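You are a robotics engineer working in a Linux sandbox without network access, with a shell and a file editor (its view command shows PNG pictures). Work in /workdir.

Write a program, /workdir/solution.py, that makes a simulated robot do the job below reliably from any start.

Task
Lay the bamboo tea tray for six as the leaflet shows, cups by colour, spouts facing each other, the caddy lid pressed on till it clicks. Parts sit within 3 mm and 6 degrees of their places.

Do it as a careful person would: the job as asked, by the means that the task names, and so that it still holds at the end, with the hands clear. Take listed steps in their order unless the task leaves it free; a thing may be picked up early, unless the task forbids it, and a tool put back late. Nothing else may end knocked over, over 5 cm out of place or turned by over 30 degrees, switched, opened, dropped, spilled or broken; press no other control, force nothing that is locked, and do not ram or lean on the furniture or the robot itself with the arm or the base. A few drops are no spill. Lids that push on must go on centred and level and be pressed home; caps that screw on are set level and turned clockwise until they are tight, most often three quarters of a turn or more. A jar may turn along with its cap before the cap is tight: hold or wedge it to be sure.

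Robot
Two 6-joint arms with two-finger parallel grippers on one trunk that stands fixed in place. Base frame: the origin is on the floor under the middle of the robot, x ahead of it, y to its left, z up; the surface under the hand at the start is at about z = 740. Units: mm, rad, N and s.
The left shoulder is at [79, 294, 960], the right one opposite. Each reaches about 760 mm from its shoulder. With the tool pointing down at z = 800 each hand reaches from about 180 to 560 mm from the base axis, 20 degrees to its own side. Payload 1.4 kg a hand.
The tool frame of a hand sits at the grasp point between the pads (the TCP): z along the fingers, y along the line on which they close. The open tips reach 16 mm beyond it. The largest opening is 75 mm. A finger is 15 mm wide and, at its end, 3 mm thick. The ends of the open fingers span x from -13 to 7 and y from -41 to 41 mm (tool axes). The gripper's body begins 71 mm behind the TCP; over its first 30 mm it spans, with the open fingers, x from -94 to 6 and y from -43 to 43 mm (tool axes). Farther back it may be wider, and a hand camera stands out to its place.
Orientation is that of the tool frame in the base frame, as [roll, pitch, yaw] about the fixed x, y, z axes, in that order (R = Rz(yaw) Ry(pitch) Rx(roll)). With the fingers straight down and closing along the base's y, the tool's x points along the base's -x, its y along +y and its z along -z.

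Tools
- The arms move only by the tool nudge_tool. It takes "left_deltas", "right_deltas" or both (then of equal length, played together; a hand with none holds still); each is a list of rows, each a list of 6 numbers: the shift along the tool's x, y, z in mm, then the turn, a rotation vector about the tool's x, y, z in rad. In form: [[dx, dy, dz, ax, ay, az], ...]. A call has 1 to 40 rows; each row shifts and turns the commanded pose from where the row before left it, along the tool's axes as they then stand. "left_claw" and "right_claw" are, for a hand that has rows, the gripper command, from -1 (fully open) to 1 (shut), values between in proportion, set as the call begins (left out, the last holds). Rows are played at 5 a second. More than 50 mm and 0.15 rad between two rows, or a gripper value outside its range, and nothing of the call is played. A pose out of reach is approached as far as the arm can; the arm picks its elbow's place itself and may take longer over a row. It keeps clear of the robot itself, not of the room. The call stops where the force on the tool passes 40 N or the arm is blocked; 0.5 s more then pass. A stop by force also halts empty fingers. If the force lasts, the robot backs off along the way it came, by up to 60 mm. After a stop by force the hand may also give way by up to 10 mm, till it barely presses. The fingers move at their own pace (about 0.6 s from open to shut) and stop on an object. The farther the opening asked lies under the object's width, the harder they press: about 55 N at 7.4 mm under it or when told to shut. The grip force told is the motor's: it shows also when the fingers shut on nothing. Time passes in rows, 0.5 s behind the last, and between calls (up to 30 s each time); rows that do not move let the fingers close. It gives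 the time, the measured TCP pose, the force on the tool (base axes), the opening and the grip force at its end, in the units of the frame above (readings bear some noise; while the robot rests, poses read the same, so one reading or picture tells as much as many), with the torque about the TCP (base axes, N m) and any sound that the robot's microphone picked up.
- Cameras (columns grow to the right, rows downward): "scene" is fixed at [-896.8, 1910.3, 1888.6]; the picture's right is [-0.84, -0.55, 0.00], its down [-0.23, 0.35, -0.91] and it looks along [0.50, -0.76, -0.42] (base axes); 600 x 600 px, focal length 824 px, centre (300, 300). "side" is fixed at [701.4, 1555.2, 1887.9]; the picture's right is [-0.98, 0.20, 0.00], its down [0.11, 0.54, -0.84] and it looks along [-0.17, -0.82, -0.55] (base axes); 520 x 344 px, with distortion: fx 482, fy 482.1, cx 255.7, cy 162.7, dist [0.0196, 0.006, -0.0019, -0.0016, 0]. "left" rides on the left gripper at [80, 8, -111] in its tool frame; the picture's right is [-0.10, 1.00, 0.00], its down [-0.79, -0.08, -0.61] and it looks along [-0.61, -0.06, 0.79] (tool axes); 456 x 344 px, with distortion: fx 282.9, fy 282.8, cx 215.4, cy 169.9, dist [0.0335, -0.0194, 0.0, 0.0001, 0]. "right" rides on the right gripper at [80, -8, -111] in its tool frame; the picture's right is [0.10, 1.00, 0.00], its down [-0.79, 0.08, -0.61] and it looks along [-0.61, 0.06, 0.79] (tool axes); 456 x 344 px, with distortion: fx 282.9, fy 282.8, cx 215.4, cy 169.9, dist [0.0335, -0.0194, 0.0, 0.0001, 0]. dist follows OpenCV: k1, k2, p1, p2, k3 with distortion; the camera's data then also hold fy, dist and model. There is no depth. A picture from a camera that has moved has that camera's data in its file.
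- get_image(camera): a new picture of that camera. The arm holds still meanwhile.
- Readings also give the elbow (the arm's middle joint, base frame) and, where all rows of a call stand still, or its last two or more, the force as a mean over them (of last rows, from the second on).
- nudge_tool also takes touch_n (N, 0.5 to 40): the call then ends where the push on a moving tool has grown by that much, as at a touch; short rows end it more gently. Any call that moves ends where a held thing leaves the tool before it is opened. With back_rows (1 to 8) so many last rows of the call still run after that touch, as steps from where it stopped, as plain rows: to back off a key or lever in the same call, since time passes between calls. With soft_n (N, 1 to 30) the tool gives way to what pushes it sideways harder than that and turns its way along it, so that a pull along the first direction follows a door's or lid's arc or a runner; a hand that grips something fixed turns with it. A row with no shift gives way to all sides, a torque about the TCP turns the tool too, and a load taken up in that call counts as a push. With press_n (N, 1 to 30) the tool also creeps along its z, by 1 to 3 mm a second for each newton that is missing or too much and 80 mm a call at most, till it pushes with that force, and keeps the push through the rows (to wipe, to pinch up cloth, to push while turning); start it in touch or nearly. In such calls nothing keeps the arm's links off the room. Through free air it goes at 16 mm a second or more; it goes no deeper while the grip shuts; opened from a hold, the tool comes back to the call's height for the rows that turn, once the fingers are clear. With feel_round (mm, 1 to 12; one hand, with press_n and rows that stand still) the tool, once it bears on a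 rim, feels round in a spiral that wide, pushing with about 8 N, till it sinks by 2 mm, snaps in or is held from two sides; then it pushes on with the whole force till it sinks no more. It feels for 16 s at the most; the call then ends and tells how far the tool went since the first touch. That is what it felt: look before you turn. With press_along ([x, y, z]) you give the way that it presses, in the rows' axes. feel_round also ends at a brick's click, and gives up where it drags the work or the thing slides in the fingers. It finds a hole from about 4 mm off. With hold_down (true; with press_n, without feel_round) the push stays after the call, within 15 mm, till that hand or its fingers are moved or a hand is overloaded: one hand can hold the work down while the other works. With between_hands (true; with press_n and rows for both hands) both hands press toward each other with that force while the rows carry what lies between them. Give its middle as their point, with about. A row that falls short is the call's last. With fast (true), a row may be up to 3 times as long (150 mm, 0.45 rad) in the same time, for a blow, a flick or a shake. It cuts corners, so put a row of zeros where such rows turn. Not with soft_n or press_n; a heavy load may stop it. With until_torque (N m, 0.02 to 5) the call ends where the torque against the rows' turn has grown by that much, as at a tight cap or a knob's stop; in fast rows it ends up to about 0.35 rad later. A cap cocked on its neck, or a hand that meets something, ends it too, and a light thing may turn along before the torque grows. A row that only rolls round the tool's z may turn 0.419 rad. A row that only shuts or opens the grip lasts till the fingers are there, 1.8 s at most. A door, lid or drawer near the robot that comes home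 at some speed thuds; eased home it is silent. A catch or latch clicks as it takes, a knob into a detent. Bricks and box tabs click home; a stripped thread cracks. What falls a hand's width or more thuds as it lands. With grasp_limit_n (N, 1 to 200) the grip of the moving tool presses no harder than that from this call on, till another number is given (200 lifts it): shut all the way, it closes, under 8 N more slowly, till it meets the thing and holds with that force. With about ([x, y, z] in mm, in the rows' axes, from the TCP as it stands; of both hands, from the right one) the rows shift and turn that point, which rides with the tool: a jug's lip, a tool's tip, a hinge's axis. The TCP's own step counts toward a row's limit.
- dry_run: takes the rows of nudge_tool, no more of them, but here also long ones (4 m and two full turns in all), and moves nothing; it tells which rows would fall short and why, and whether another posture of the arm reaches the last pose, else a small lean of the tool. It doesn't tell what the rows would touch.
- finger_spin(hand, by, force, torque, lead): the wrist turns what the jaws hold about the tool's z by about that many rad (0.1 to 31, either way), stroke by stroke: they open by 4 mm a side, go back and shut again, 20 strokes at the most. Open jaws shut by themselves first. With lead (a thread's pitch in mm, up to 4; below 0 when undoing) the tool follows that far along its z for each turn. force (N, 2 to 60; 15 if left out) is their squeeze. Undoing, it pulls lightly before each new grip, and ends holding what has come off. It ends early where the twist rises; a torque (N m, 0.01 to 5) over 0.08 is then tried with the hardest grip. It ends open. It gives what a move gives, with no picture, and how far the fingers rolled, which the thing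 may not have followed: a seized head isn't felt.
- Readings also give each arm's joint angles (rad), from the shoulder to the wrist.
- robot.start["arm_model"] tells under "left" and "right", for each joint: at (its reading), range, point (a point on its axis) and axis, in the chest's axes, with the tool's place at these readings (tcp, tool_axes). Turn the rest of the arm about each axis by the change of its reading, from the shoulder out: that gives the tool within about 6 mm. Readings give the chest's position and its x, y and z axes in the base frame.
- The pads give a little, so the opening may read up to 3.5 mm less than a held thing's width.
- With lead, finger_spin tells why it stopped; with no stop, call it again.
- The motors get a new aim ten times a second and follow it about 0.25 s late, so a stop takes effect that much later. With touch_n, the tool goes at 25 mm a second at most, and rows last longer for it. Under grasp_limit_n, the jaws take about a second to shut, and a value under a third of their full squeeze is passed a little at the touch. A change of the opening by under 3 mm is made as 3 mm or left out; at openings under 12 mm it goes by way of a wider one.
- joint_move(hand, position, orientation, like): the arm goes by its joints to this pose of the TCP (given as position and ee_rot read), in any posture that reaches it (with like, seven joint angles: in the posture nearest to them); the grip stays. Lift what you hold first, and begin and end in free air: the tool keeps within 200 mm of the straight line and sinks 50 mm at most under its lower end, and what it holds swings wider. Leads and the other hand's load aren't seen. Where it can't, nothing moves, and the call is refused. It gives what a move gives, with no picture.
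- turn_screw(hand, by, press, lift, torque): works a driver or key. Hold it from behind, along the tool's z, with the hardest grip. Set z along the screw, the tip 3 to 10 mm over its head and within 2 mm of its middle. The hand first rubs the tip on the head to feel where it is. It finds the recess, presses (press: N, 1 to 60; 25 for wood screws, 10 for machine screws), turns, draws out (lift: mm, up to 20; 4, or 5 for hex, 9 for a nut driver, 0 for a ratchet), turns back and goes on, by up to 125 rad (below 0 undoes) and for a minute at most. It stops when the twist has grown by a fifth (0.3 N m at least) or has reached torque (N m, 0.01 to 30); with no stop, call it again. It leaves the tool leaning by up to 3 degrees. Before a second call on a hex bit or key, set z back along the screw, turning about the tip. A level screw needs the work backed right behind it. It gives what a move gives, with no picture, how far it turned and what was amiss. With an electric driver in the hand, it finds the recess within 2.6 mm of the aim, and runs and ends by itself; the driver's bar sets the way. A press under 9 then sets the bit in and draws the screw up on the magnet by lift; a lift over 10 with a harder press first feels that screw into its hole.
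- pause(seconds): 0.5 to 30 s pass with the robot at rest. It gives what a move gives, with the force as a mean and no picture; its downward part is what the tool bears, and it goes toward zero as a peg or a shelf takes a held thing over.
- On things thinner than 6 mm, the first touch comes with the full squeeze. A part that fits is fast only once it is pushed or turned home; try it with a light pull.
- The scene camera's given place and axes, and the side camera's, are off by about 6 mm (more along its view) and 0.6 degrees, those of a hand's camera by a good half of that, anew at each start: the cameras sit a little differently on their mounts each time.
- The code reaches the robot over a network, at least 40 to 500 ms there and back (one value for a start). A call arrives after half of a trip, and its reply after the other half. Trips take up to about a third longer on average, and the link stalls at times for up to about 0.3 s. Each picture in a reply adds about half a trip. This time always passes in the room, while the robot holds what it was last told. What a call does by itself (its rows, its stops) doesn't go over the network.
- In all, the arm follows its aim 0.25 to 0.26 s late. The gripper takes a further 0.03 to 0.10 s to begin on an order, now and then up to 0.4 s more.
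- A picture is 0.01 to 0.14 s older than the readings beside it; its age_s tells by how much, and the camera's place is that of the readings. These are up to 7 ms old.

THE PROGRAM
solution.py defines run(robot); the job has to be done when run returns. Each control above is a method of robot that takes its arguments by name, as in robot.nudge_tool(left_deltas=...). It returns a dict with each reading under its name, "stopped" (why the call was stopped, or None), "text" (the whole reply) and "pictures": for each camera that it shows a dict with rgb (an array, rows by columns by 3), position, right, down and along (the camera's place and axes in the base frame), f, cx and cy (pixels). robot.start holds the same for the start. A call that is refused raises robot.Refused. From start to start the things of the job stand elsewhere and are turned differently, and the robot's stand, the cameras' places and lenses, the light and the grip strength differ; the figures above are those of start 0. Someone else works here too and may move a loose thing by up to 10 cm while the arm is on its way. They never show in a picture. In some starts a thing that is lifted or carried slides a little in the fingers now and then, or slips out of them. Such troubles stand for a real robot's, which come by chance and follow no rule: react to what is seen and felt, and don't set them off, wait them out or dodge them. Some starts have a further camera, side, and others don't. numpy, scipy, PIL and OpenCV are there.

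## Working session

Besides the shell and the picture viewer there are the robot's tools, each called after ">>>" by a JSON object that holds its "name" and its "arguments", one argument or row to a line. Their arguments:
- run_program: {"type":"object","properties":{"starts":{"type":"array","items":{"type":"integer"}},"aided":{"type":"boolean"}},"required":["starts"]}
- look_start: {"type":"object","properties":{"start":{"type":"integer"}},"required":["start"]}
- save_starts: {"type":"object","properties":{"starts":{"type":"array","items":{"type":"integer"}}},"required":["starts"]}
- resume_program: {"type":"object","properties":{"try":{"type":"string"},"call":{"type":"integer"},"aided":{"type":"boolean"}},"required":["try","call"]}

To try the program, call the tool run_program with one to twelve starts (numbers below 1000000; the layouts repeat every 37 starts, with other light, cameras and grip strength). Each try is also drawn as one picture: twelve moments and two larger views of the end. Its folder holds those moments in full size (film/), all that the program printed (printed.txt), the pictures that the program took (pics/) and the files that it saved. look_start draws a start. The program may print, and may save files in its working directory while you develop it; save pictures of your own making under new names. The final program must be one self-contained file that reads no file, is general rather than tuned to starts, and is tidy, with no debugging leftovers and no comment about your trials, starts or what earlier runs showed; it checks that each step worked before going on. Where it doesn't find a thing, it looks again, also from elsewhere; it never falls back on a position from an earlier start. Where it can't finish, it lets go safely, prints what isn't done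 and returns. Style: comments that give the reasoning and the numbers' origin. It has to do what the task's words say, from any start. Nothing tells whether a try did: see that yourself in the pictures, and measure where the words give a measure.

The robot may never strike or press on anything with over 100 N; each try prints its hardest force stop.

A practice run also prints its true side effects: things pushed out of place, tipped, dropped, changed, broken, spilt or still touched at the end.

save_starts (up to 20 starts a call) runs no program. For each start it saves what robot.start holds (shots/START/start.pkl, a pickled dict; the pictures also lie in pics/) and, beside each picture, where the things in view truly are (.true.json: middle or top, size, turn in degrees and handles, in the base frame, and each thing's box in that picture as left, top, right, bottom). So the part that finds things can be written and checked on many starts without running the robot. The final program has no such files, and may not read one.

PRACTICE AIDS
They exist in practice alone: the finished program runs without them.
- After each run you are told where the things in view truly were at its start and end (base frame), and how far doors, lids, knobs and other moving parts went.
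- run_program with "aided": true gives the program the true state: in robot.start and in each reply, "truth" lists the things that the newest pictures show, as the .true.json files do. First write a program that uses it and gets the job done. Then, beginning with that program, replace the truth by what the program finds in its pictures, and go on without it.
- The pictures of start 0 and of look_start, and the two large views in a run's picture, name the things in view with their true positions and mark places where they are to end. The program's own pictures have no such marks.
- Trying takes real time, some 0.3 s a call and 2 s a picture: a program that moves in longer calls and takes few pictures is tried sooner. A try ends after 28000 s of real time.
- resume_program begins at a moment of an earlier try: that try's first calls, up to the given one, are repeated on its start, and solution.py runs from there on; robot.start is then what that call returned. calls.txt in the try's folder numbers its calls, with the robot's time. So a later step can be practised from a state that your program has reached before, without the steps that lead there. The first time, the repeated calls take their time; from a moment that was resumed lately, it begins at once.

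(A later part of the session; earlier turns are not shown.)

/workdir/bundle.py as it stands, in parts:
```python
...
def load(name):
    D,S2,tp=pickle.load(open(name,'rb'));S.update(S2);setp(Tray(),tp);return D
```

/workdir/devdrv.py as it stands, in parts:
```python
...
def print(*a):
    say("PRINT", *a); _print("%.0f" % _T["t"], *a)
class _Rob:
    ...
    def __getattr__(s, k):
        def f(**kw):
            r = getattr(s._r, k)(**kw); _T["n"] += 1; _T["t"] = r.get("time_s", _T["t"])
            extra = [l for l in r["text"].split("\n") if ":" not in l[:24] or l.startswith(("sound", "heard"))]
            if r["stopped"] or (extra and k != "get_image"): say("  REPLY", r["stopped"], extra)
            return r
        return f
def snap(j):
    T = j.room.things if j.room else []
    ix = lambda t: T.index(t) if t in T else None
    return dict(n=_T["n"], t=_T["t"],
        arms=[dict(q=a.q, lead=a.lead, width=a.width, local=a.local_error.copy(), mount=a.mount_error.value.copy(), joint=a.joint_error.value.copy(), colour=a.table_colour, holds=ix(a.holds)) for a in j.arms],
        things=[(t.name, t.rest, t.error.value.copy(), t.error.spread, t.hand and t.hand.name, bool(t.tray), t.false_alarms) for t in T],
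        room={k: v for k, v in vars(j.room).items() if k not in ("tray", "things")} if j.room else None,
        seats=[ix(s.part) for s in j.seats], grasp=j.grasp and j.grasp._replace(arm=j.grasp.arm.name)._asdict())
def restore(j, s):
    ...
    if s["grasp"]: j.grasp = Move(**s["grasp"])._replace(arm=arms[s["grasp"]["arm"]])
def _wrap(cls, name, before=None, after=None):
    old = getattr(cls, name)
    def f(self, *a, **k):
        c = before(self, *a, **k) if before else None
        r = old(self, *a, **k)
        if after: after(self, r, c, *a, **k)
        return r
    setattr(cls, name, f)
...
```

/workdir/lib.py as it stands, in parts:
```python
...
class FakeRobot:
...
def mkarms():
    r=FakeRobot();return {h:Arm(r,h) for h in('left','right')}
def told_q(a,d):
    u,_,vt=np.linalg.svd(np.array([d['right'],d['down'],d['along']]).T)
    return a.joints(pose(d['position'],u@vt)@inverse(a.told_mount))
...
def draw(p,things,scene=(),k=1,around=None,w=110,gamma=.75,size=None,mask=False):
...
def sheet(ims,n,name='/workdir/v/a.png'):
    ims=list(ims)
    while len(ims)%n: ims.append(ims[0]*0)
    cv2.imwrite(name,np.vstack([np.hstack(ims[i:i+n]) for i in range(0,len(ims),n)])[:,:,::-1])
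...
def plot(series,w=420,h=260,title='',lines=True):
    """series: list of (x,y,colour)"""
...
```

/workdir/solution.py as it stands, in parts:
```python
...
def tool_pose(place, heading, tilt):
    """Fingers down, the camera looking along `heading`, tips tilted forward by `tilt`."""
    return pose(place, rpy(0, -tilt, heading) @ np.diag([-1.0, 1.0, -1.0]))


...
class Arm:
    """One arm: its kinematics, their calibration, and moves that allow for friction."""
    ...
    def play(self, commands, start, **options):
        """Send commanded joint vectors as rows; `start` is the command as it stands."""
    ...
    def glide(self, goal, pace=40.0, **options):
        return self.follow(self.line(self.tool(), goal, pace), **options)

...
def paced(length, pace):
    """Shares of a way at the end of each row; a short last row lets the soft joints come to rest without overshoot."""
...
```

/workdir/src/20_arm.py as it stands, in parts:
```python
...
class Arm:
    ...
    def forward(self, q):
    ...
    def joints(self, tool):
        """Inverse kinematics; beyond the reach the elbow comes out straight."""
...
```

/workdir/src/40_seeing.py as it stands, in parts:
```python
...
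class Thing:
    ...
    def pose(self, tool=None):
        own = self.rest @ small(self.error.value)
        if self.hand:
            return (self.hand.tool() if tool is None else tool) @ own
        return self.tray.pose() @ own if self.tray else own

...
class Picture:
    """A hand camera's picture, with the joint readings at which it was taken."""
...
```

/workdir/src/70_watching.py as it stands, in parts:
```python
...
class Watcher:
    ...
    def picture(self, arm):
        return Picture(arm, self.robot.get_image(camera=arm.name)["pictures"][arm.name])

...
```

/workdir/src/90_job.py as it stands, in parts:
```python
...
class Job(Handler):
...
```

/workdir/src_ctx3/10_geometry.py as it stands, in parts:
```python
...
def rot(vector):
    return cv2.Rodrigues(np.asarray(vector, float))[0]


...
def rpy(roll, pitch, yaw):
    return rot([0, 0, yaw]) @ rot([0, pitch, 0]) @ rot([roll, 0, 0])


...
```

View /workdir/runs/012_start0/film.png

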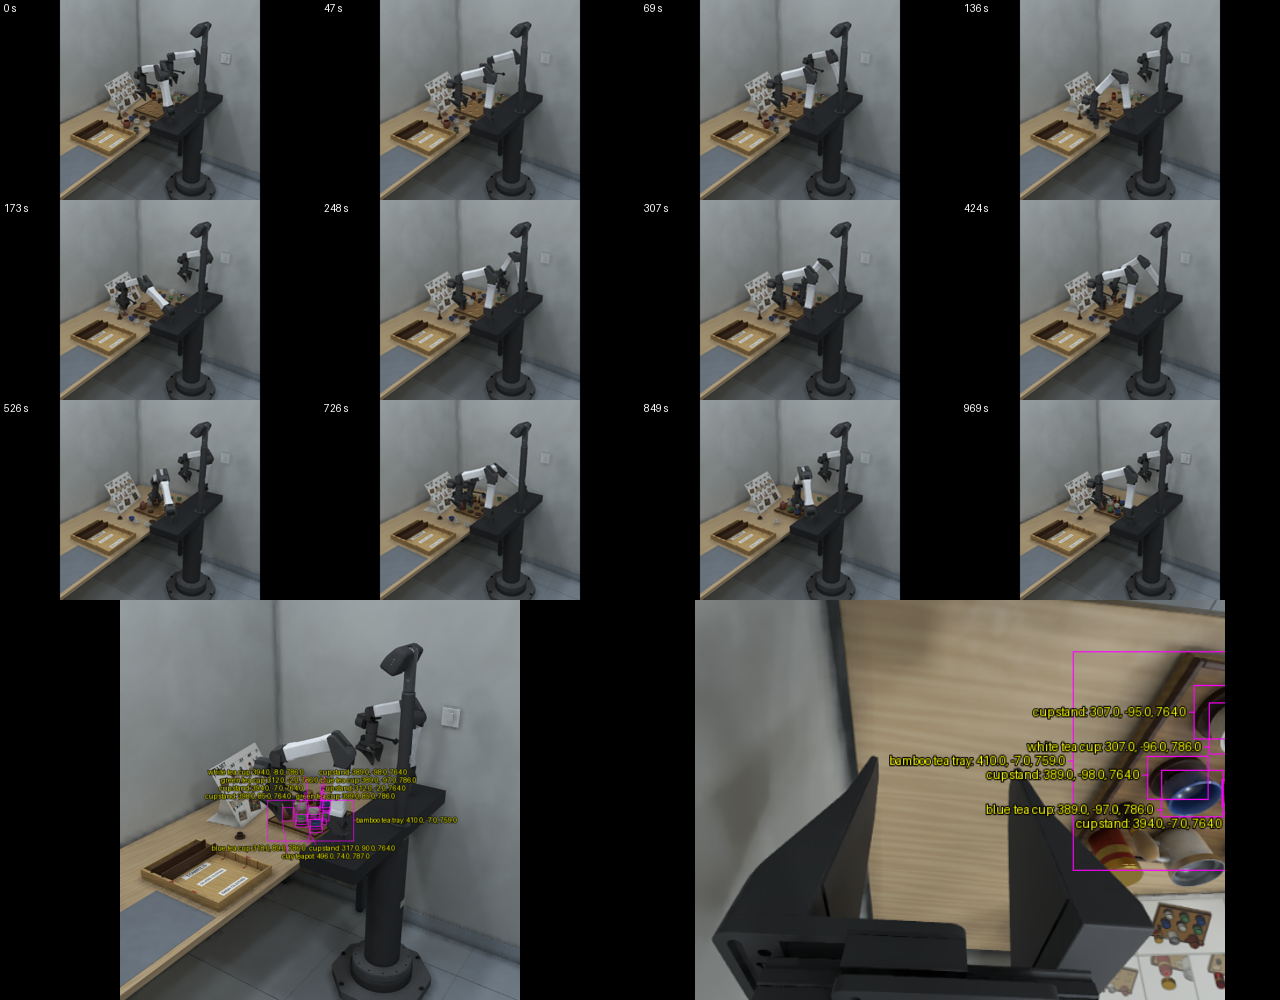

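```bash
cd /workdir && grep -v "REPLY None" runs/012_start0/dev.txt | grep -v "creep err.*]  $" | sed -n 45,125p | cut -c1-170; grep REPLY runs/012_start?/dev.txt | grep -v "None \[\"[a-z]* joints allow[^\"]*\"\]$" | cut -c1-250 | head
```

```text
 233.2 #134   look tool[0.1 0.1 0.2] held[ 0.  0. -0.][-0.  0. -0.] sup 119/162 | over seat(rad,tan,z)[-0.5 -1.7  4. ] lean 0.7 tray 157/204 
 236.5 #137   look tool[-0.1  0.2  0.3] held[-0. -0. -0.][ 0. -0.  0.] sup 119/161 | over seat(rad,tan,z)[ 0.8 -0.1  0.4] lean 0.6 tray 159/205 
 238.4 #138   creep err(rad,tan,z) [-0.1  0.3  3. ] touch [-0.4 -1.3  1.7]
 239.6 #139   grip 66 -> 65.8 force [1.2 1.1 0.6]
 241.8 #141   look tool[ 0.1 -0.4 -0.7] focus[-0.9 -0.6  0.4] sup 148/176 tray 172/223 
 241.8 #141 SITS pitcher True [-0.  -0.2  0.4] lean 0.3 yaw 0.7
 241.8 #141 PLAN strainer [ 350.6 -429.8  739.9] right cost 2.5 tilt 0.60 
 248.3 #143   look tool[-0.6  0.3 -0.7] focus[ 4.4 -1.3  0.3] sup 78/119 tray 0/0 
 254.2 #147   grip 0 -> 56.4 force [-0.9  0.3  1.6]
 261.5 #150   look tool[ 0.7 -0.3  0.8] held[-0.4  0.4 -2.2][-0.5  0.1  0.4] sup 76/103 | over seat(rad,tan,z)[-3.8 -6.6 20.8] lean 0.9 tray 109/153 
 263.6 #152   look tool[-0.2 -0.1 -0.3] held[ 0.   0.  -0.1][-0. -0.  0.] sup 76/103 | over seat(rad,tan,z)[1.7 0.4 5.1] lean 0.4 tray 117/165 
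 266.8 #155   look tool[-0.1  0.   0.1] held[-0.   0.   0.1][-0.  0.  0.] sup 79/103 | over seat(rad,tan,z)[ 0.7 -3.   7. ] lean 0.8 tray 115/160 
 270.0 #158   look tool[ 0.1 -0.3  0.1] held[ 0.  0. -0.][-0.  0.  0.] sup 75/103 | over seat(rad,tan,z)[ 3.9 -1.   6.5] lean 0.7 tray 107/153 
 273.2 #161   look tool[-0.  -0.  -0.1] held[ 0.1 -0.1 -0.2][ 0.1 -0.1 -0.1] sup 75/103 | over seat(rad,tan,z)[-1.4  1.   4.9] lean 0.7 tray 124/175 
 276.6 #164   look tool[-0.3  0.3  0. ] held[ 0.  -0.1 -0.1][ 0.1  0.  -0. ] sup 75/103 | over seat(rad,tan,z)[0.9 1.9 4.3] lean 0.5 tray 119/170 
 279.8 #167   look tool[ 0.5 -0.8 -0. ] held[ 0. -0. -0.][ 0.  0. -0.] sup 76/103 | over seat(rad,tan,z)[-0.3 -3.7  3.1] lean 0.7 tray 117/166 
 282.7 #168 PRINT the strainer does not go into its seat
 282.7 #168 PLAN strainer [490.6 -45.8 862.1] right cost 2.2 tilt 0.60 via [350.9 -50.7 762. ]
 291.3 #170   look tool[-1.4 -0.1 -0.7] held[-0.2  0.1  0.5][-0.1  0.1  0. ] sup 75/103 tray 298/391 
 294.8 #172   creep err(rad,tan,z) [1.8 1.1 3.7] touch [-1.3 -0.2  1.7]
 295.9 #173   grip 68 -> 68.4 force [0.  0.1 0.5]
 298.1 #174 PLAN strainer [351.5 -48.7 762. ] right cost 0.4 tilt 0.20 
 301.1 #176   look tool[-0.1  0.  -0. ] focus[-0.6 -2.4 -0.1] sup 88/110 tray 206/280 
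 307.1 #180   grip 0 -> 57.2 force [-0.9 -0.7  1.7]
 311.6 #183   look tool[-0.1  0.2  0.1] held[-1.  -0.3 -1.9][ 0.3  0.6 -0.1] sup 87/99 | over seat(rad,tan,z)[-1.  -4.8 27.4] lean 0.4 tray 131/171 
 313.8 #185   look tool[ 0.1 -0.1  0.2] held[ 0.3 -0.1 -0.3][ 0.2  0.2 -0. ] sup 89/99 | over seat(rad,tan,z)[ 0.8 -3.4  2.2] lean 0.8 tray 157/204 
 316.9 #188   look tool[-0.2 -0.1 -0.4] held[-0.  -0.1 -0. ][ 0.2 -0.1 -0. ] sup 89/99 | over seat(rad,tan,z)[ 0.3 -2.4  0.7] lean 1.3 tray 156/204 
 320.5 #191   look tool[ 0.3 -0.3  0.1] held[-0.1 -0.   0. ][ 0.1 -0.1 -0. ] sup 89/99 | over seat(rad,tan,z)[ 2.5 -1.6  2.9] lean 0.9 tray 151/199 
 323.7 #194   look tool[-0.3  0.3 -0. ] held[-0.1 -0.   0.1][ 0.1 -0.1 -0. ] sup 88/99 | over seat(rad,tan,z)[ 0.4 -0.2  7.1] lean 0.9 tray 147/193 
 326.2 #195   creep err(rad,tan,z) [-1.1  0.8  0.3] touch [0.  0.5 1.8]
 327.3 #196   grip 69 -> 69.4 force [-0.2 -1.2  0.4]
 329.4 #198   look tool[-0.1 -0.3 -0.8] focus[-1.6 -0.4  0.5] sup 94/112 tray 142/183 
 329.4 #198 SITS strainer True [-0.5  0.8  0.4] lean 1.8 
 329.4 #198 PLAN caddy [ 574.9 -220.9  740.4] right cost 0.7 tilt 0.30 
 334.3 #200   look tool[ 0.   0.1 -0.1] focus[-0.8 -0.3  0.1] sup 152/179 tray 17/18 
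 340.4 #204   grip 0 -> 43.4 force [-0.1 -0.1  2.5]
 345.8 #207   look tool[-0.2 -0.5 -1.1] held[-1.   0.2 -0.1][-0.2 -0.2  0. ] sup 139/167 | over seat(rad,tan,z)[ 1.4 -8.  25.8] lean 0.3 tray 148/205 
 348.1 #209   look tool[0.2 0.1 0.4] held[-0.1 -0.   0.1][ 0. -0. -0.] sup 140/167 | over seat(rad,tan,z)[-1.1  0.6  2. ] lean 0.2 tray 162/227 
 351.2 #212   look tool[0.  0.1 0.2] held[0. 0. 0.][-0.  0.  0.] sup 137/167 | over seat(rad,tan,z)[ 3.  -3.   4.1] lean 0.3 tray 159/219 
 354.7 #215   look tool[ 0.  -0.1 -0.1] held[-0.1  0.   0.1][-0. -0.  0.] sup 138/167 | over seat(rad,tan,z)[-1.9  1.4  1.3] lean 0.4 tray 170/234 
 357.9 #218   look tool[0.1 0.2 0.3] held[ 0.1 -0.1 -0.1][ 0.1  0.  -0. ] sup 140/167 | over seat(rad,tan,z)[ 0.2 -1.2  4.6] lean 0.3 tray 165/231 
 360.0 #219   creep err(rad,tan,z) [0.2 0.2 3.4] touch [0.1 0.  2.4]
 361.1 #220   grip 55 -> 55.4 force [0.1 0.4 0. ]
 363.3 #222   look tool[ 0.  -0.5 -0.7] focus[-0.4 -1.1  1. ] sup 142/181 tray 182/247 ['pitcher']
 363.3 #222 PRINT the pitcher is not where it was
 363.3 #222 SEARCH ['caddy'] ['pitcher'] {}
 366.9 #224   look tool[-0.2  0.2 -0.5] tray 162/231 ['pitcher']
 366.9 #224 SEARCHED {}
 366.9 #224 PLAN caddy [ 505.2 -129.3  757.6] right cost 0.7 tilt 0.10 
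 371.6 #226   look tool[-0.3  0.4 -0.3] focus[-0.   1.   0.8] sup 146/171 tray 47/71 
 377.7 #230   grip 0 -> 43.2 force [0.1 0.3 2.1]
 381.2 #233   look tool[ 0.2 -0.8  0. ] held[-0.3 -0.1  0.6][ 0.1 -0.1 -0. ] sup 133/163 | over seat(rad,tan,z)[ 3.8 -7.8 26.3] lean 0.7 tray 42/69 
 383.5 #235   look tool[-0.6 -0.2 -1.2] held[-0.  -0.2  0. ][ 0.2 -0.  -0. ] sup 131/163 | over seat(rad,tan,z)[-3.2 -1.3  1.4] lean 0.4 tray 46/62 
 386.9 #238   look tool[-0.1 -0.3 -0.4] held[-0.  -0.1  0. ][ 0.1 -0.  -0. ] sup 130/162 | over seat(rad,tan,z)[-1.9 -3.8  1.1] lean 0.5 tray 46/66 
 390.2 #241   look tool[0.5 0.6 0.7] held[-0.  0.  0.][-0. -0.  0.] sup 135/162 | over seat(rad,tan,z)[4.6 1.7 7.2] lean 0.4 tray 47/72 
 393.4 #244   look tool[-0.  -0.2  0.1] held[ 0.  0. -0.][-0.  0.  0.] sup 133/162 | over seat(rad,tan,z)[-0.9 -1.2  4.2] lean 0.4 tray 48/74 
 396.6 #247   look tool[ 0.1  0.  -0. ] held[-0.1 -0.   0. ][ 0. -0. -0.] sup 133/162 | over seat(rad,tan,z)[ 2.2 -0.3  7.2] lean 0.5 tray 48/75 
 399.8 #250   look tool[-0.2  0.4 -0.1] held[-0.   0.2  0. ][-0.2  0.   0. ] sup 134/163 | over seat(rad,tan,z)[-1.6  0.3  3.4] lean 0.7 tray 48/73 
 402.0 #251   creep err(rad,tan,z) [0.9 0.5 3.8] touch [ 0.6 -0.4  2.9]
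 403.1 #252   grip 55 -> 55.1 force [ 0.4  0.3 -0.1]
 405.2 #254   look tool[-0.1 -0.  -1. ] focus[ 0.9 -0.3  1. ] sup 136/169 tray 49/73 
 405.2 #254 SITS caddy True [ 0.5 -0.2  1. ] lean 1.1 
 405.2 #254 PLAN caddy lid [ 605.4 -375.8  740.2] right cost 0.9 tilt 0.40 
 409.9 #256   look tool[-0.2 -0.5 -0.4] focus[-0.8  0.7  0.2] sup 67/74 tray 0/0 
 415.9 #260   grip 0 -> 45.8 force [-1.2 -1.   1.9]
 421.2 #263   look tool[ 0.1 -0.6 -0.1] held[-0.2 -0.  -0.2][ 0.2 -0.1 -0.1] sup 52/57 | over seat(rad,tan,z)[ 0.1 -8.  22.7] lean 0.3 tray 87/140 
 423.6 #265   look tool[-0.3  0.4 -0. ] held[ 0.  0. -0.][-0.1  0.2  0. ] sup 53/57 | over seat(rad,tan,z)[-0.4 -0.1  3.2] lean 0.3 tray 100/156 
 425.3 #266   creep err(rad,tan,z) [0.5 1.1 1.1] touch [ 1.3 -0.5  0.2]
 426.5 #267   grip 58 -> 57.7 force [-0.4 -0.8  1. ]
 428.6 #269   look tool[ 0.1 -0.4 -0.4] focus[0.1 0.  1.3] sup 63/72 tray 95/137 
 428.6 #269 SITS caddy lid True [-0.5 -0.   1.3] lean 0.3 
 428.6 #269 PLAN brush [579.8 302.6 745.3] left cost 1.3 tilt 0.50 
 436.3 #272   look tool[ 0.6 -0.4  0.6] focus[-1.4  0.2  0.1] sup 67/80 tray 0/0 
 442.4 #276   grip 0 -> 17.7 force [-0.6 -0.1  1. ]
 449.4 #279   look tool[-0.7 -1.2  0.6] held[-1.   0.6 -1. ][ 0.1 -0.6 -0. ] sup 48/69 | over seat(rad,tan,z)[ 0.8  4.6 23.1] lean 1.0 tray 60/95 
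 451.8 #281   look tool[0.9 0.5 0.3] held[ 0.2 -0.  -0.1][ 0.1  0.3 -0. ] sup 47/68 | over seat(rad,tan,z)[-1.9  4.   2.2] lean 0.4 tray 85/133 
 455.4 #284   look tool[ 0.   0.2 -0.2] held[-0.3 -0.1  0.1][ 0.1 -0.5 -0. ] sup 44/61 | over seat(rad,tan,z)[-0.6  1.6 -0.6] lean 0.8 tray 90/138 
 458.8 #287   look tool[-0.1  0.5 -1. ] held[-2.4 -0.2  0.8][ 0.2 -2.7 -0.1] sup 50/63 | over seat(rad,tan,z)[3.9 1.9 6.1] lean 3.5 tray 75/115 
 462.3 #290   look tool[-0.1 -0.5  0.6] held[-0. -0.  0.][-0.  0.  0.] sup 50/64 | over seat(rad,tan,z)[-1.9 -1.6  6.2] lean 3.4 tray 96/139 
 465.6 #293   look tool[ 0.3  0.3 -0.1] held[-0.  -0.1 -0.1][ 0.1 -0.2 -0. ] sup 51/63 | over seat(rad,tan,z)[1.3 1.3 3.5] lean 3.5 tray 89/132 
 469.0 #296   look tool[ 0.1 -0.2  0.5] held[0.  0.1 0.1][-0.1  0.3  0. ] sup 49/64 | over seat(rad,tan,z)[ 0.6 -0.6  5.8] lean 3.8 tray 89/133 
runs/012_start1/dev.txt:1068.4 #558   REPLY None ["right joints allow a turn about the tool's z of: [2.094, -2.269]", 'heard: thud']
```

```bash
cd /workdir && rm -f v/a.png && cat > x4.py <<'E'
from lib import *
ims=[]
for s in(0,5):
    L=pickle.load(open(f'runs/010_start{s}/log.pkl','rb'))
    for j in range(6):
        R=[l for l in L if l['tag']=='r%d'%j];c=np.array([l['cmd'][j] for l in R]);q=np.array([l['q'][j] for l in R])
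        ims.append(plot([((c-c[-1])*1e3,(q-c[-1])*1e3,(200,0,0))],w=300,h=240,title='s%d j%d'%(s,j)))
    for tag in('big','z'):
        R=[(l,m) for m,l in zip(L,L[1:]) if l['tag']==tag]
        for j in range(6):
            d=np.array([l['cmd'][j]-m['cmd'][j] for l,m in R])*1e3;e=np.array([l['cmd'][j]-l['q'][j] for l,m in R])*1e3
            if s==0: ims.append(plot([(d,e,(0,0,200))],w=300,h=240,title='%s lead vs step j%d'%(tag,j),lines=False))
sheet(ims,6)
E
python3 x4.py
```

```text
(no output)
```

View /workdir/v/a.png

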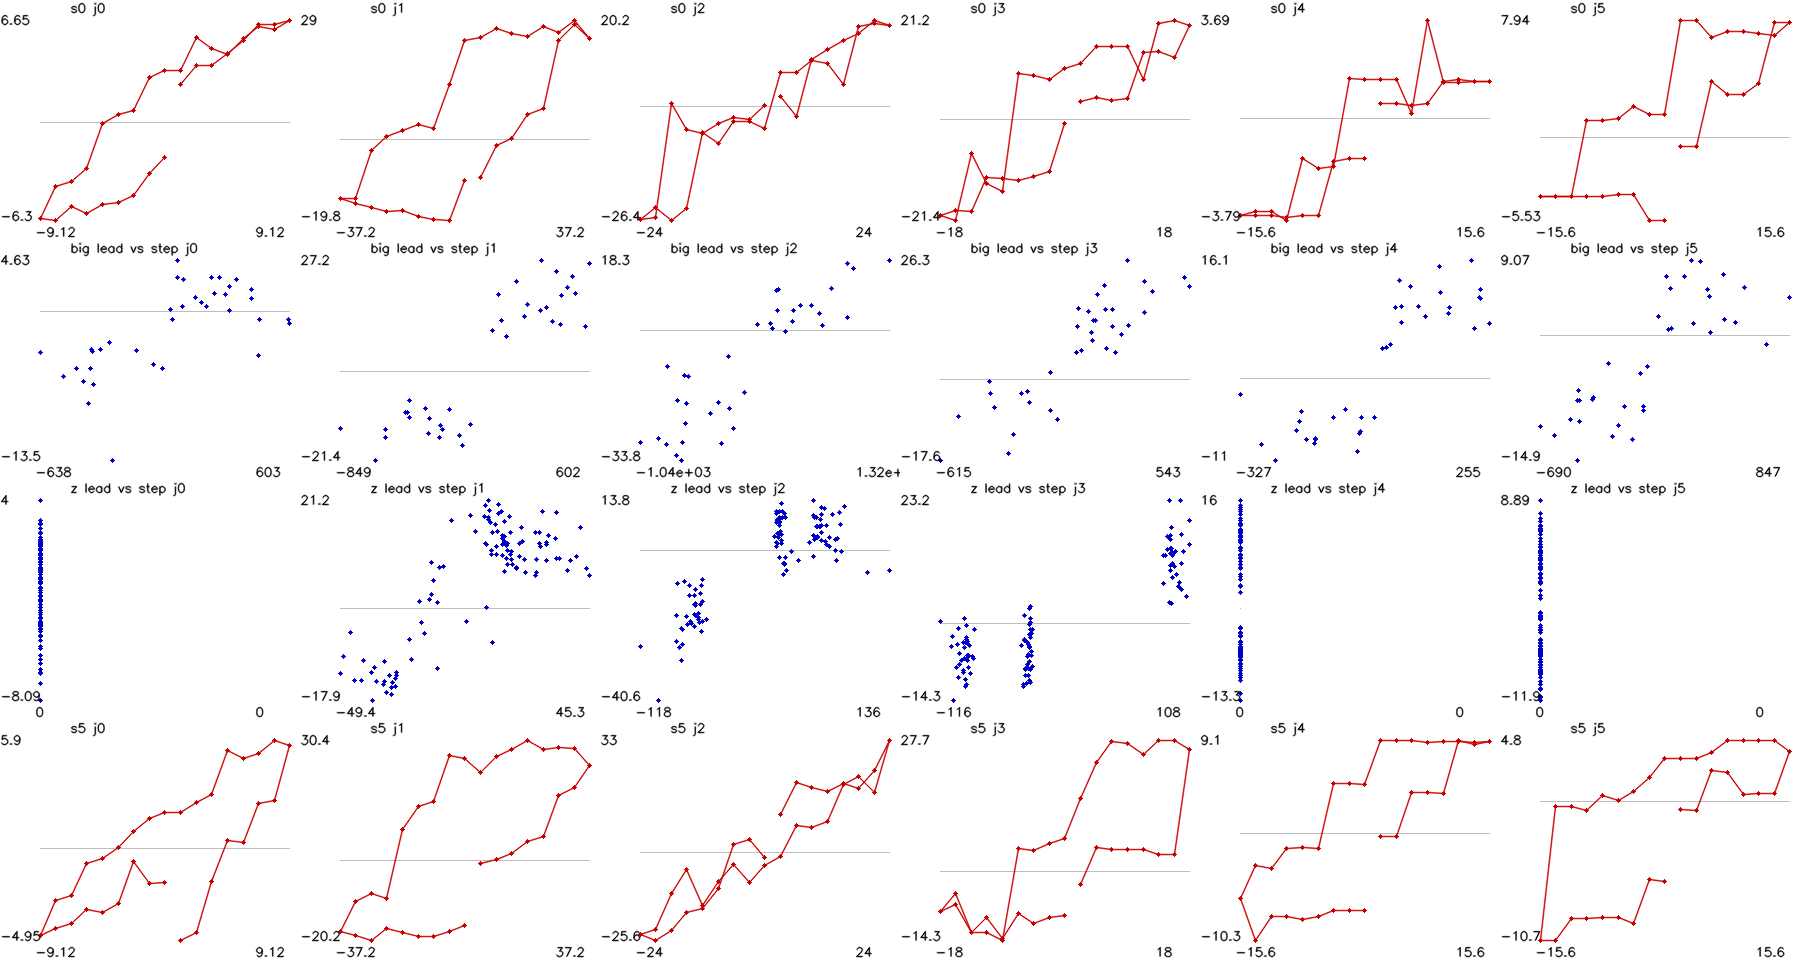

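```bash
cd /workdir && cat > x5.py <<'E'
from lib import *
np.set_printoptions(precision=1,suppress=True,linewidth=190)
a=mkarms()['left']
L=pickle.load(open(f'runs/010_start0/log.pkl','rb'));q0=L[0]['cmd'];T0=a.forward(q0)
for l in L[1:]:
    if l['tag'] in('r0','r2'): print(l['tag'],(l['cmd']-q0)[int(l['tag'][1])].round(4)*1e3,(l['q']-q0)*1e3,(a.forward(l['q'])-a.forward(l['cmd']))[:3,3]@rot([0,0,q0[0]]),np.array(l['f']))
E
python3 x5.py | awk 'NR<14 || NR>32'
```

```text
r0 1.1 [  2.5 -24.5  33.6 -11.    0.6  -5.8] [-3.4  0.5  2.8] [-4.   4.3 -0.7]
r0 2.3 [  3.7 -20.1  22.  -10.   -0.   -2.7] [-1.3  0.5  3.7] [-3.2  2.1 -0.3]
r0 3.4 [  3.7 -21.7  25.  -12.3  -0.   -2.7] [-1.3 -0.   3.7] [-2.6  1.9  0.1]
r0 4.6 [  4.4 -15.5  11.   -6.5   0.8  -1.9] [ 0.1 -0.   4.4] [-2.3  2.1 -0.8]
r0 5.7 [  5.3 -18.7  16.5 -10.8   1.6  -0.1] [0.1 0.1 4.5] [-2.   0.5  0.1]
r0 6.8 [  6.4 -15.7  12.5  -7.9   1.6  -0. ] [0.  0.  4.1] [-0.9  0.7  0.3]
r0 8.0 [  6.4 -15.7  13.   -8.3   1.6  -0. ] [ 0.1 -0.5  4. ] [-1.7  1.3 -0.1]
r0 9.1 [  6.6 -14.1  11.3  -7.2   1.5   0.2] [ 0.1 -0.9  3.7] [-2.7  2.  -0.6]
r0 8.0 [  6.  -13.3   9.   -5.7   1.7  -0.4] [ 0.2 -0.7  3.9] [-2.3  1.5 -1.5]
r0 6.8 [  6.2 -13.8  10.2  -6.5   1.6  -0.2] [ 0.1 -0.   3.8] [-1.4  1.6 -0.7]
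r0 5.7 [  5.5 -13.5   9.4  -5.9   1.8  -0.9] [0.1 0.1 3.9] [-0.8  0.4 -0.7]
r0 4.6 [  4.4 -10.9   4.9  -3.1   1.8  -1. ] [0.3 0.2 3.8] [-0.6  0.2 -0.6]
r0 3.4 [  4.8 -10.9   5.4  -3.5   0.5  -0.6] [0.3 0.7 3.7] [-1.   1.2 -0.9]
r2 3.0 [  0.2 -10.2   2.4   1.8  -1.8   0.8] [ 0.3 -0.2  4.9] [-3.5  2.  -1.6]
r2 6.0 [-2.3 -7.9 -2.2  4.1  0.5 -0.7] [ 1.3 -1.1  5.7] [0.7 0.7 0.3]
r2 9.0 [-4.1 -7.3 10.9  1.4  1.7 -0.5] [-0.3 -1.7  2.9] [-3.6  3.2 -1.1]
r2 12.0 [-1.1 -9.5 13.3  1.2  0.3  0.5] [-0.  -0.5  4.1] [-0.4  0.7  0.1]
r2 15.0 [-2.2 -7.6 15.4  0.2  0.5 -0.6] [ 0.3 -1.   3.4] [-1.1  1.1 -0.2]
r2 18.0 [-1.8 -8.1 17.1  1.   0.5 -0.2] [ 0.5 -0.8  4. ] [ 0.  -0.1  0.3]
r2 21.0 [-0.3 -9.4 20.2 -0.8 -1.6  0.3] [ 1.  -0.4  4.5] [-1.1 -0.4  0.5]
r2 24.0 [ 0.1 -8.7 19.  -0.3 -1.7  0.7] [ 1.8 -0.2  5.3] [-0.3  0.4  0.5]
r2 21.0 [ 0.2 -9.1 19.3 -0.2 -1.7  0.8] [ 1.  -0.1  4.6] [-0.2  1.5  0.4]
r2 18.0 [-1.3 -8.7 18.6  1.1  0.6  0.3] [ 0.1 -0.5  3.9] [-1.2  0.   0.3]
r2 15.0 [-3.2 -3.3  5.1  8.2  0.9 -1.5] [ 0.4 -1.4  4. ] [-0.4  0.8 -0.4]
r2 12.0 [-0.9 -3.6 10.  -0.4 -0.3 -0.3] [ 0.8 -0.5  2.2] [-1.6  1.2  0. ]
r2 9.0 [-1.2 -3.7 10.7 -1.  -0.3 -0.5] [ 0.1 -0.6  1.3] [-0.7  1.  -0.4]
r2 6.0 [-1.8 -2.9  8.  -0.1  0.4  0.8] [-0.2 -0.7  0.8] [ 0.2 -0.7  0.7]
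r2 3.0 [-0.7 -2.9  8.   0.9 -0.4 -1. ] [-1.2 -0.4  0.1] [-2.5  0.8 -1.4]
r2 0.0 [-1.8 -4.2 -5.   6.2  0.6 -0.2] [-0.2 -0.8  3.2] [ 0.2 -0.2 -0.8]
r2 -3.0 [-0.1 -4.4 -3.5  4.9 -0.7  0.5] [-0.8 -0.1  2.1] [-0.8  0.9 -0.2]
r2 -6.0 [-0.1 -4.4 -3.5  4.9 -0.7  0.5] [-1.5 -0.1  1.4] [-1.4  1.5 -0.3]
r2 -9.0 [-0.5 -2.4 -8.5 -0.1  0.6  0. ] [ 0.1 -0.2  1. ] [ 0.7  0.  -0.1]
r2 -12.0 [ 0.1 -3.3 -6.1 -1.6  0.4  0.6] [-0.7  0.1  0. ] [-1.1  1.4 -0.5]
r2 -15.0 [ -0.8  -1.2 -23.6   6.8  -0.6  -0.2] [ 0.3 -0.5  2.7] [ 0.2 -0.8 -0.6]
r2 -18.0 [  0.2  -0.1 -26.4   8.5  -0.8   0.8] [-0.3 -0.   2.2] [ 2.3 -1.3  0.5]
r2 -21.0 [ -0.   -0.8 -23.5   7.4  -0.7   0.5] [-1.2 -0.1  1. ] [-4.1  2.1  0.1]
r2 -24.0 [ -1.5  -0.5 -26.3   4.8  -0.7   0.1] [-0.7 -0.8  0.8] [ 2.2 -2.4  0.8]
r2 -21.0 [ -0.   -0.2 -25.7   3.9  -0.7   0.5] [ 0.1 -0.1  1.3] [ 1.5 -1.2  0.7]
r2 -18.0 [ -1.   -4.4   0.8 -11.4   0.5  -0.4] [-1.1 -0.4 -2.7] [ 2.9 -2.3  0.5]
r2 -15.0 [-0.3 -0.5 -5.4 -2.2 -0.4 -0.7] [-1.6 -0.3 -2.3] [-2.1  1.  -0.3]
r2 -12.0 [ 0.2 -0.2 -6.3 -1.5 -0.6 -0.2] [-0.9  0.  -1.4] [-0.6  0.4  0.3]
r2 -9.0 [-0.1 -0.6 -3.9 -1.5 -0.5 -0.5] [-0.7 -0.1 -1. ] [-1.8  1.3  0.7]
r2 -6.0 [ 0.6 -0.9 -2.5 -2.5 -0.6  0.2] [-0.1  0.2 -0.4] [ 0.6  0.6 -0.1]
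r2 -3.0 [-0.1 -0.7 -2.9 -2.4 -0.5 -0.5] [ 0.6 -0.1  0.3] [ 1.  -0.7  0.3]
r2 0.0 [-0.  -0.   0.4  4.7 -0.5  0.6] [-1.2 -0.1 -0.1] [ 0.5 -1.3 -0.1]
```

```bash
cd /workdir && ls runs/012_start0/pics | sed -n 9,14p; ls runs/012_start0/pics | wc -l; cat runs/012_start0/pics/$(ls runs/012_start0/pics | sed -n 9p); echo; grep -l "joint angles" e*.py; python3 - <<'E'
import pickle,glob
for f in sorted(glob.glob('/workdir/runs/00[1-7]*/log.pkl')):
    L=pickle.load(open(f,'rb'));print(f,type(L),len(L),list(L[0].keys())[:12] if isinstance(L,list) and isinstance(L[0],dict) else type(L[0]) if isinstance(L,list) else '')
E
head -c 1500 runs/001*/printed.txt
```

```text
001_left.json
001_left.png
002_right.json
002_right.png
006_left.json
006_left.png
364
{"position": [261.3, 205.2, 1072.8], "right": [0.0995, 0.9951, 0.0048], "down": [0.7833, -0.0813, 0.6162], "along": [0.6136, -0.0576, -0.7875], "f": 282.9, "cx": 215.4, "cy": 169.9, "fy": 282.8, "dist": [0.0335, -0.0194, 0.0, 0.0001, 0], "model": "radial", "age_s": 0.044}
e1.py
e3.py
/workdir/runs/005_start0/log.pkl <class 'list'> 50 ['stopped', 'text', 'taken', 'truth', 'pictures', 'cam', 'tag']
/workdir/runs/006_start0/log.pkl <class 'list'> 15 ['stopped', 'text', 'time_s', 'left_position', 'left_ee_rot', 'left_wrist_force', 'left_wrist_torque', 'left_width', 'left_finger_force', 'left_joint angles', 'left_elbow', 'right_position']head: cannot open 'runs/001*/printed.txt' for reading: No such file or directory
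```

```bash
cd /workdir && cat > x6.py <<'E'
from lib import *
np.set_printoptions(precision=1,suppress=True,linewidth=190)
A=mkarms()
L=pickle.load(open('runs/006_start0/log.pkl','rb'))
for r in L:
    for h in('left','right'):
        a=A[h];q=a.joints(pose(r[h+'_position'],rpy(*r[h+'_ee_rot'])));j=np.array(r[h+'_joint angles'])
        print(h[0],(q-np.delete(j,2))*1e3,r[h+'_ee_rot'],end=' | ')
    print()
L=pickle.load(open('runs/012_start0/log.pkl','rb'));out=[]
fs=sorted(glob.glob('runs/012_start0/pics/*.json'));print(fs[40:50],[e['after']['n'] for e in L if e['kind']=='look'][:8])
E
python3 x6.py; sed -n 40,46p runs/012_start0/calls.txt
```

```text
l [ -748.3    -0.3    -0.2    -0.7 -1570.2  -712.3] [-3.137, 0.291, 3.138] | r [    0.1     1.8    -0.5    -0.2 -1534.8     0.9] [-3.133, 0.305, 3.14] | 
l [ -749.8    -0.4    -0.      1.3 -1569.9  -718.8] [-3.137, 0.29, 3.14] | r [    0.1     1.9    -0.3     1.4 -1534.8     0.9] [-3.133, 0.305, 3.14] | 
l [ -748.3    -0.9     0.4     0.4 -1569.6  -716.2] [-3.137, 0.291, 3.14] | r [   -0.2    -0.4     0.1     1.3 -1534.7     0.5] [-3.133, 0.305, 3.14] | 
l [ -750.     -0.5    -0.2     0.7 -1569.5  -716.9] [-3.137, 0.291, 3.14] | r [   -0.2    -0.3     0.4     0.9 -1534.7     0.5] [-3.133, 0.305, 3.14] | 
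l [ -750.     -0.3     0.4    -0.  -1569.5  -716.9] [-3.137, 0.291, 3.14] | r [   -0.2    -0.6    -0.9     0.5 -1534.7     0.5] [-3.133, 0.305, 3.14] | 
l [ -749.9     0.1    -1.3     1.1 -1569.5  -716.8] [-3.137, 0.291, 3.14] | r [   -0.2     0.     -1.3     1.3 -1534.8     0.5] [-3.133, 0.304, 3.14] | 
l [ -749.8     0.5    -1.8     1.3 -1569.5  -716.7] [-3.137, 0.291, 3.14] | r [   -0.2     0.1    -1.      0.9 -1534.8     0.5] [-3.133, 0.304, 3.14] | 
l [ -749.9     1.     -2.6     1.6 -1569.5  -716.8] [-3.137, 0.291, 3.14] | r [   -0.2     0.7    -1.6     1.9 -1533.     -0.5] [-3.133, 0.305, -3.141] | 
l [ -750.1     1.4    -3.6     2.2 -1569.4  -717. ] [-3.137, 0.291, 3.14] | r [    0.9     0.     -2.3     1.3 -1533.4    -0.4] [-3.133, 0.305, 3.14] | 
l [ -750.1     1.4    -1.6     2.2 -1571.4  -717. ] [-3.137, 0.291, 3.14] | r [   -0.8    -0.5    -1.     -0.5 -1534.3    -0. ] [-3.133, 0.307, 3.14] | 
l [ -750.2     1.9    -2.3     2.5 -1571.4  -717.1] [-3.137, 0.291, 3.14] | r [   -0.9    -0.9    -0.6    -0.6 -1533.3    -0.1] [-3.133, 0.307, 3.14] | 
l [ -750.1     0.2     0.1    -0.5 -1571.7  -716.7] [-3.136, 0.293, 3.14] | r [   -0.9    -0.8    -0.3    -0.9 -1533.3    -0.1] [-3.133, 0.307, 3.14] | 
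l [ -304.1     1.4    -0.7    -1.3 -1571.5  2575. ] [3.124, 0.986, 1.564] | r [   -0.2    -0.4    -1.9     0.5 -1564.6     0.2] [3.137, 0.005, -3.131] | 
l [ -301.2    -1.      1.7    -3.1 -1569.7  2577.7] [3.124, 0.988, 1.564] | r [    0.1     1.7    -1.3     2.1 -1563.3    -0.4] [3.119, -0.011, -1.588] | 
l [ -301.      1.2    -1.2     2.7 -1570.2  2581.5] [3.124, 0.988, 1.562] | r [    0.7    -0.1    -0.7     1.1 -1539.     -0.7] [3.141, -0.016, 1.965] | 
['runs/012_start0/pics/121_left.json', 'runs/012_start0/pics/124_left.json', 'runs/012_start0/pics/128_left.json', 'runs/012_start0/pics/132_left.json', 'runs/012_start0/pics/136_right.json', 'runs/012_start0/pics/144_right.json', 'runs/012_start0/pics/146_right.json', 'runs/012_start0/pics/149_right.json', 'runs/012_start0/pics/152_right.json', 'runs/012_start0/pics/155_right.json'] [43, 50, 52, 56, 58, 65, 67, 70]
40 71.3 s get_image
41 72.7 s nudge_tool
42 101.9 s nudge_tool
43 102.2 s get_image
44 103.8 s nudge_tool
45 105.2 s nudge_tool
46 106.3 s nudge_tool
```

```bash
cd /workdir && cat > rep.py <<'E'
# development: rebuild a job's state at a logged look
from lib import *
_src=open('/workdir/devdrv.py').read();exec(_src[_src.index('def snap(j)'):_src.index('def _wrap(')]);_T={'n':0,'t':0}
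class Run:
    def __init__(s,name):
        s.dir=glob.glob(f'/workdir/runs/{name}')[0];s.L=pickle.load(open(s.dir+'/log.pkl','rb'))
        s.looks={e['after']['n']:e for e in s.L if e['kind']=='look' and 'after' in e}
        calls=[int(l.split()[0]) for l in open(s.dir+'/calls.txt') if 'get_image' in l]
        fs=sorted((f for f in glob.glob(s.dir+'/pics/*.json') if '/000_' not in f and 'true' not in f),key=lambda f:int(os.path.basename(f).split('_')[0]))
        s.files=dict(zip(calls,fs))
    def data(s,n):
        d=json.load(open(s.files[n]));d['rgb']=np.ascontiguousarray(cv2.imread(s.files[n][:-4]+'png')[:,:,::-1]);return d
    def job(s,n,when='after'):
        j=Job(FakeRobot());e=s.looks[n];restore(j,pickle.loads(pickle.dumps(e[when])));a=j.arms[e['arm']=='right']
        j.picture=lambda arm:Picture(arm,s.data(n));p=j.picture(a);p.slack.value=a.local_error.copy()
        return j,a,p,(None if e['focus'] is None else j.room.things[e['focus']])
    def show(s,n,k=1.0,**kw):
        j,a,p,f=s.job(n);im=draw(p,j.room.things,j.room.things,k=k,**kw);cv2.putText(im,str(n),(4,14),0,.5,(255,255,0),1);return im
E
cat > x7.py <<'E'
from rep import *
R=Run('012_start0');A=mkarms();D=[];P=[]
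for n,e in R.looks.items():
    a=A[e['arm']];q=e['after']['arms'][e['arm']=='right']['q'];t=told_q(a,R.data(n));D.append((q-t)*1e3);P.append((a.forward(q)-a.forward(t))[:3,3]@rot([0,0,q[0]]))
D=np.array(D);print(D[:12]);print(D.mean(0),D.std(0),np.std(P,0));print(np.abs(D[:,0]).std())
E
python3 x7.py
```

```text
[[ 1.8   1.43 -1.28 -1.33 -0.37  1.32]
 [ 4.04  1.94 -4.78  3.64 -1.18  4.55]
 [ 2.65 -3.89  5.07 -3.63  0.82  0.88]
 [-2.57 -0.74  1.06 -0.2   1.41  1.8 ]
 [-5.03  1.29 -2.86  0.37 -0.02 -1.39]
 [ 2.53 -0.38 -0.1  -0.01  1.2   1.89]
 [ 2.83 -2.49  4.76 -3.57  1.1   2.09]
 [ 3.28  2.82 -4.81  1.99  0.05  1.26]
 [ 3.07 -1.44 -0.58  0.99 -0.34  2.68]
 [ 3.34 -1.46  3.41 -3.27 -0.02  1.35]
 [ 3.21  2.38 -1.86  0.45  1.12  3.46]
 [ 3.09  0.93 -1.69  0.26  0.81  1.81]]
[-1.65  1.8  -3.32  0.71 -0.02  0.65] [3.45 2.17 3.97 2.11 0.88 1.36] [0.5  1.62 0.29]
1.339178919227127
```

```bash
cd /workdir && cat > e8.py <<'E'
import pickle
def run(robot):
    arms=[Arm(robot,'left'),Arm(robot,'right')];log=[];rng=np.random.default_rng(1)
    a=arms[0];cmd=[a.q.copy()];raw={}
    arms[1].glide(arms[1].park)
    old=a.take_reading
    def tr(r,c): raw.update(j=np.array(r['left_joint angles']),t=r['time_s']);old(r,None)
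    a.take_reading=tr
    def go(qs,tag):
        a.play(qs,cmd[0]);cmd[0]=qs[-1].copy();log.append(dict(tag=tag,cmd=cmd[0],q=a.q,f=a.force,**raw))
    E=np.eye(6)
    for k,g in enumerate((tool_pose((480,70,850),-0.5,0.2),tool_pose((310,90,850),-0.5,0.1),tool_pose((520,-120,880),-0.7,0.6))):
        q0=a.joints(g);c=cmd[0];go([c+(q0-c)*s for s in paced(400,40)],('big',k))
        for A,sh in((.02,[1]),(.035,[1]),(.035,[.5,1]),(.06,[.5,1]),(.06,[.5,.85,1]),(.06,[.25,.5,.75,1])):
            for i in range(9):
                q=q0+rng.uniform(-.003,.003)*E[0]+rng.uniform(-.003,.003)*E[2];w=-(E[0]*.7+E[2])*A
                go([q+w,q+w]+[q+w*(1-s) for s in sh],('fine',k,A,len(sh)))
        for i in range(6):
            go([q+E[1]*.02,q+E[1]*.045],('down',k));go([q+E[1]*.02,q-E[1]*.005],('up',k))
    pickle.dump(log,open('log.pkl','wb'))
E
cat src/10*.py src/20*.py e8.py > solution.py; sed -i 's/if ":" not in l\[:24\] or/if ":" not in l or/' devdrv.py; grep -v "REPLY None \[\"[a-z]* joints allow[^\"]*\"\]$" runs/012_start1/dev.txt | grep -v "creep err.*]  $" > /tmp/s1.txt; grep -n "brush" /tmp/s1.txt | head -12 | cut -c1-150
```

```text
93: 303.9 #214 PLAN brush [509.9 226.4 745.1] left cost 1.6 tilt 0.50 
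103: 342.2 #242 PRINT the brush does not go into its seat
104: 342.2 #242 PLAN brush [ 416.2 -175.3  831.3] left cost 1.9 tilt 0.50 via [ 318.5 -101.8  762. ]
108: 360.1 #248 PLAN brush [ 317.9 -103.1  762. ] right cost 0.4 tilt 0.20 
121: 399.2 #279 SITS brush False [ 0.4 -3.   2. ] lean 1.2 
122: 399.2 #279 PRINT the brush does not sit
123: 399.2 #279 PLAN brush [ 415.4 -174.5  758.2] right cost 0.8 tilt 0.30 
134: 434.9 #307 PRINT the brush does not go into its seat
135: 434.9 #307 PLAN brush [ 416.5 -174.2  823. ] right cost 1.5 tilt 0.30 via [ 560. -360.  740.]
137: 434.9 #307 PLAN brush [ 416.5 -174.2  823. ] right cost 1.5 tilt 0.30 via [ 560. -360.  740.]
139: 434.9 #307 PLAN brush [ 416.5 -174.2  823. ] right cost 1.5 tilt 0.30 via [ 560. -360.  740.]
141: 434.9 #307 PLAN brush [ 416.5 -174.2  823. ] right cost 1.5 tilt 0.30 via [ 560. -360.  740.]
```

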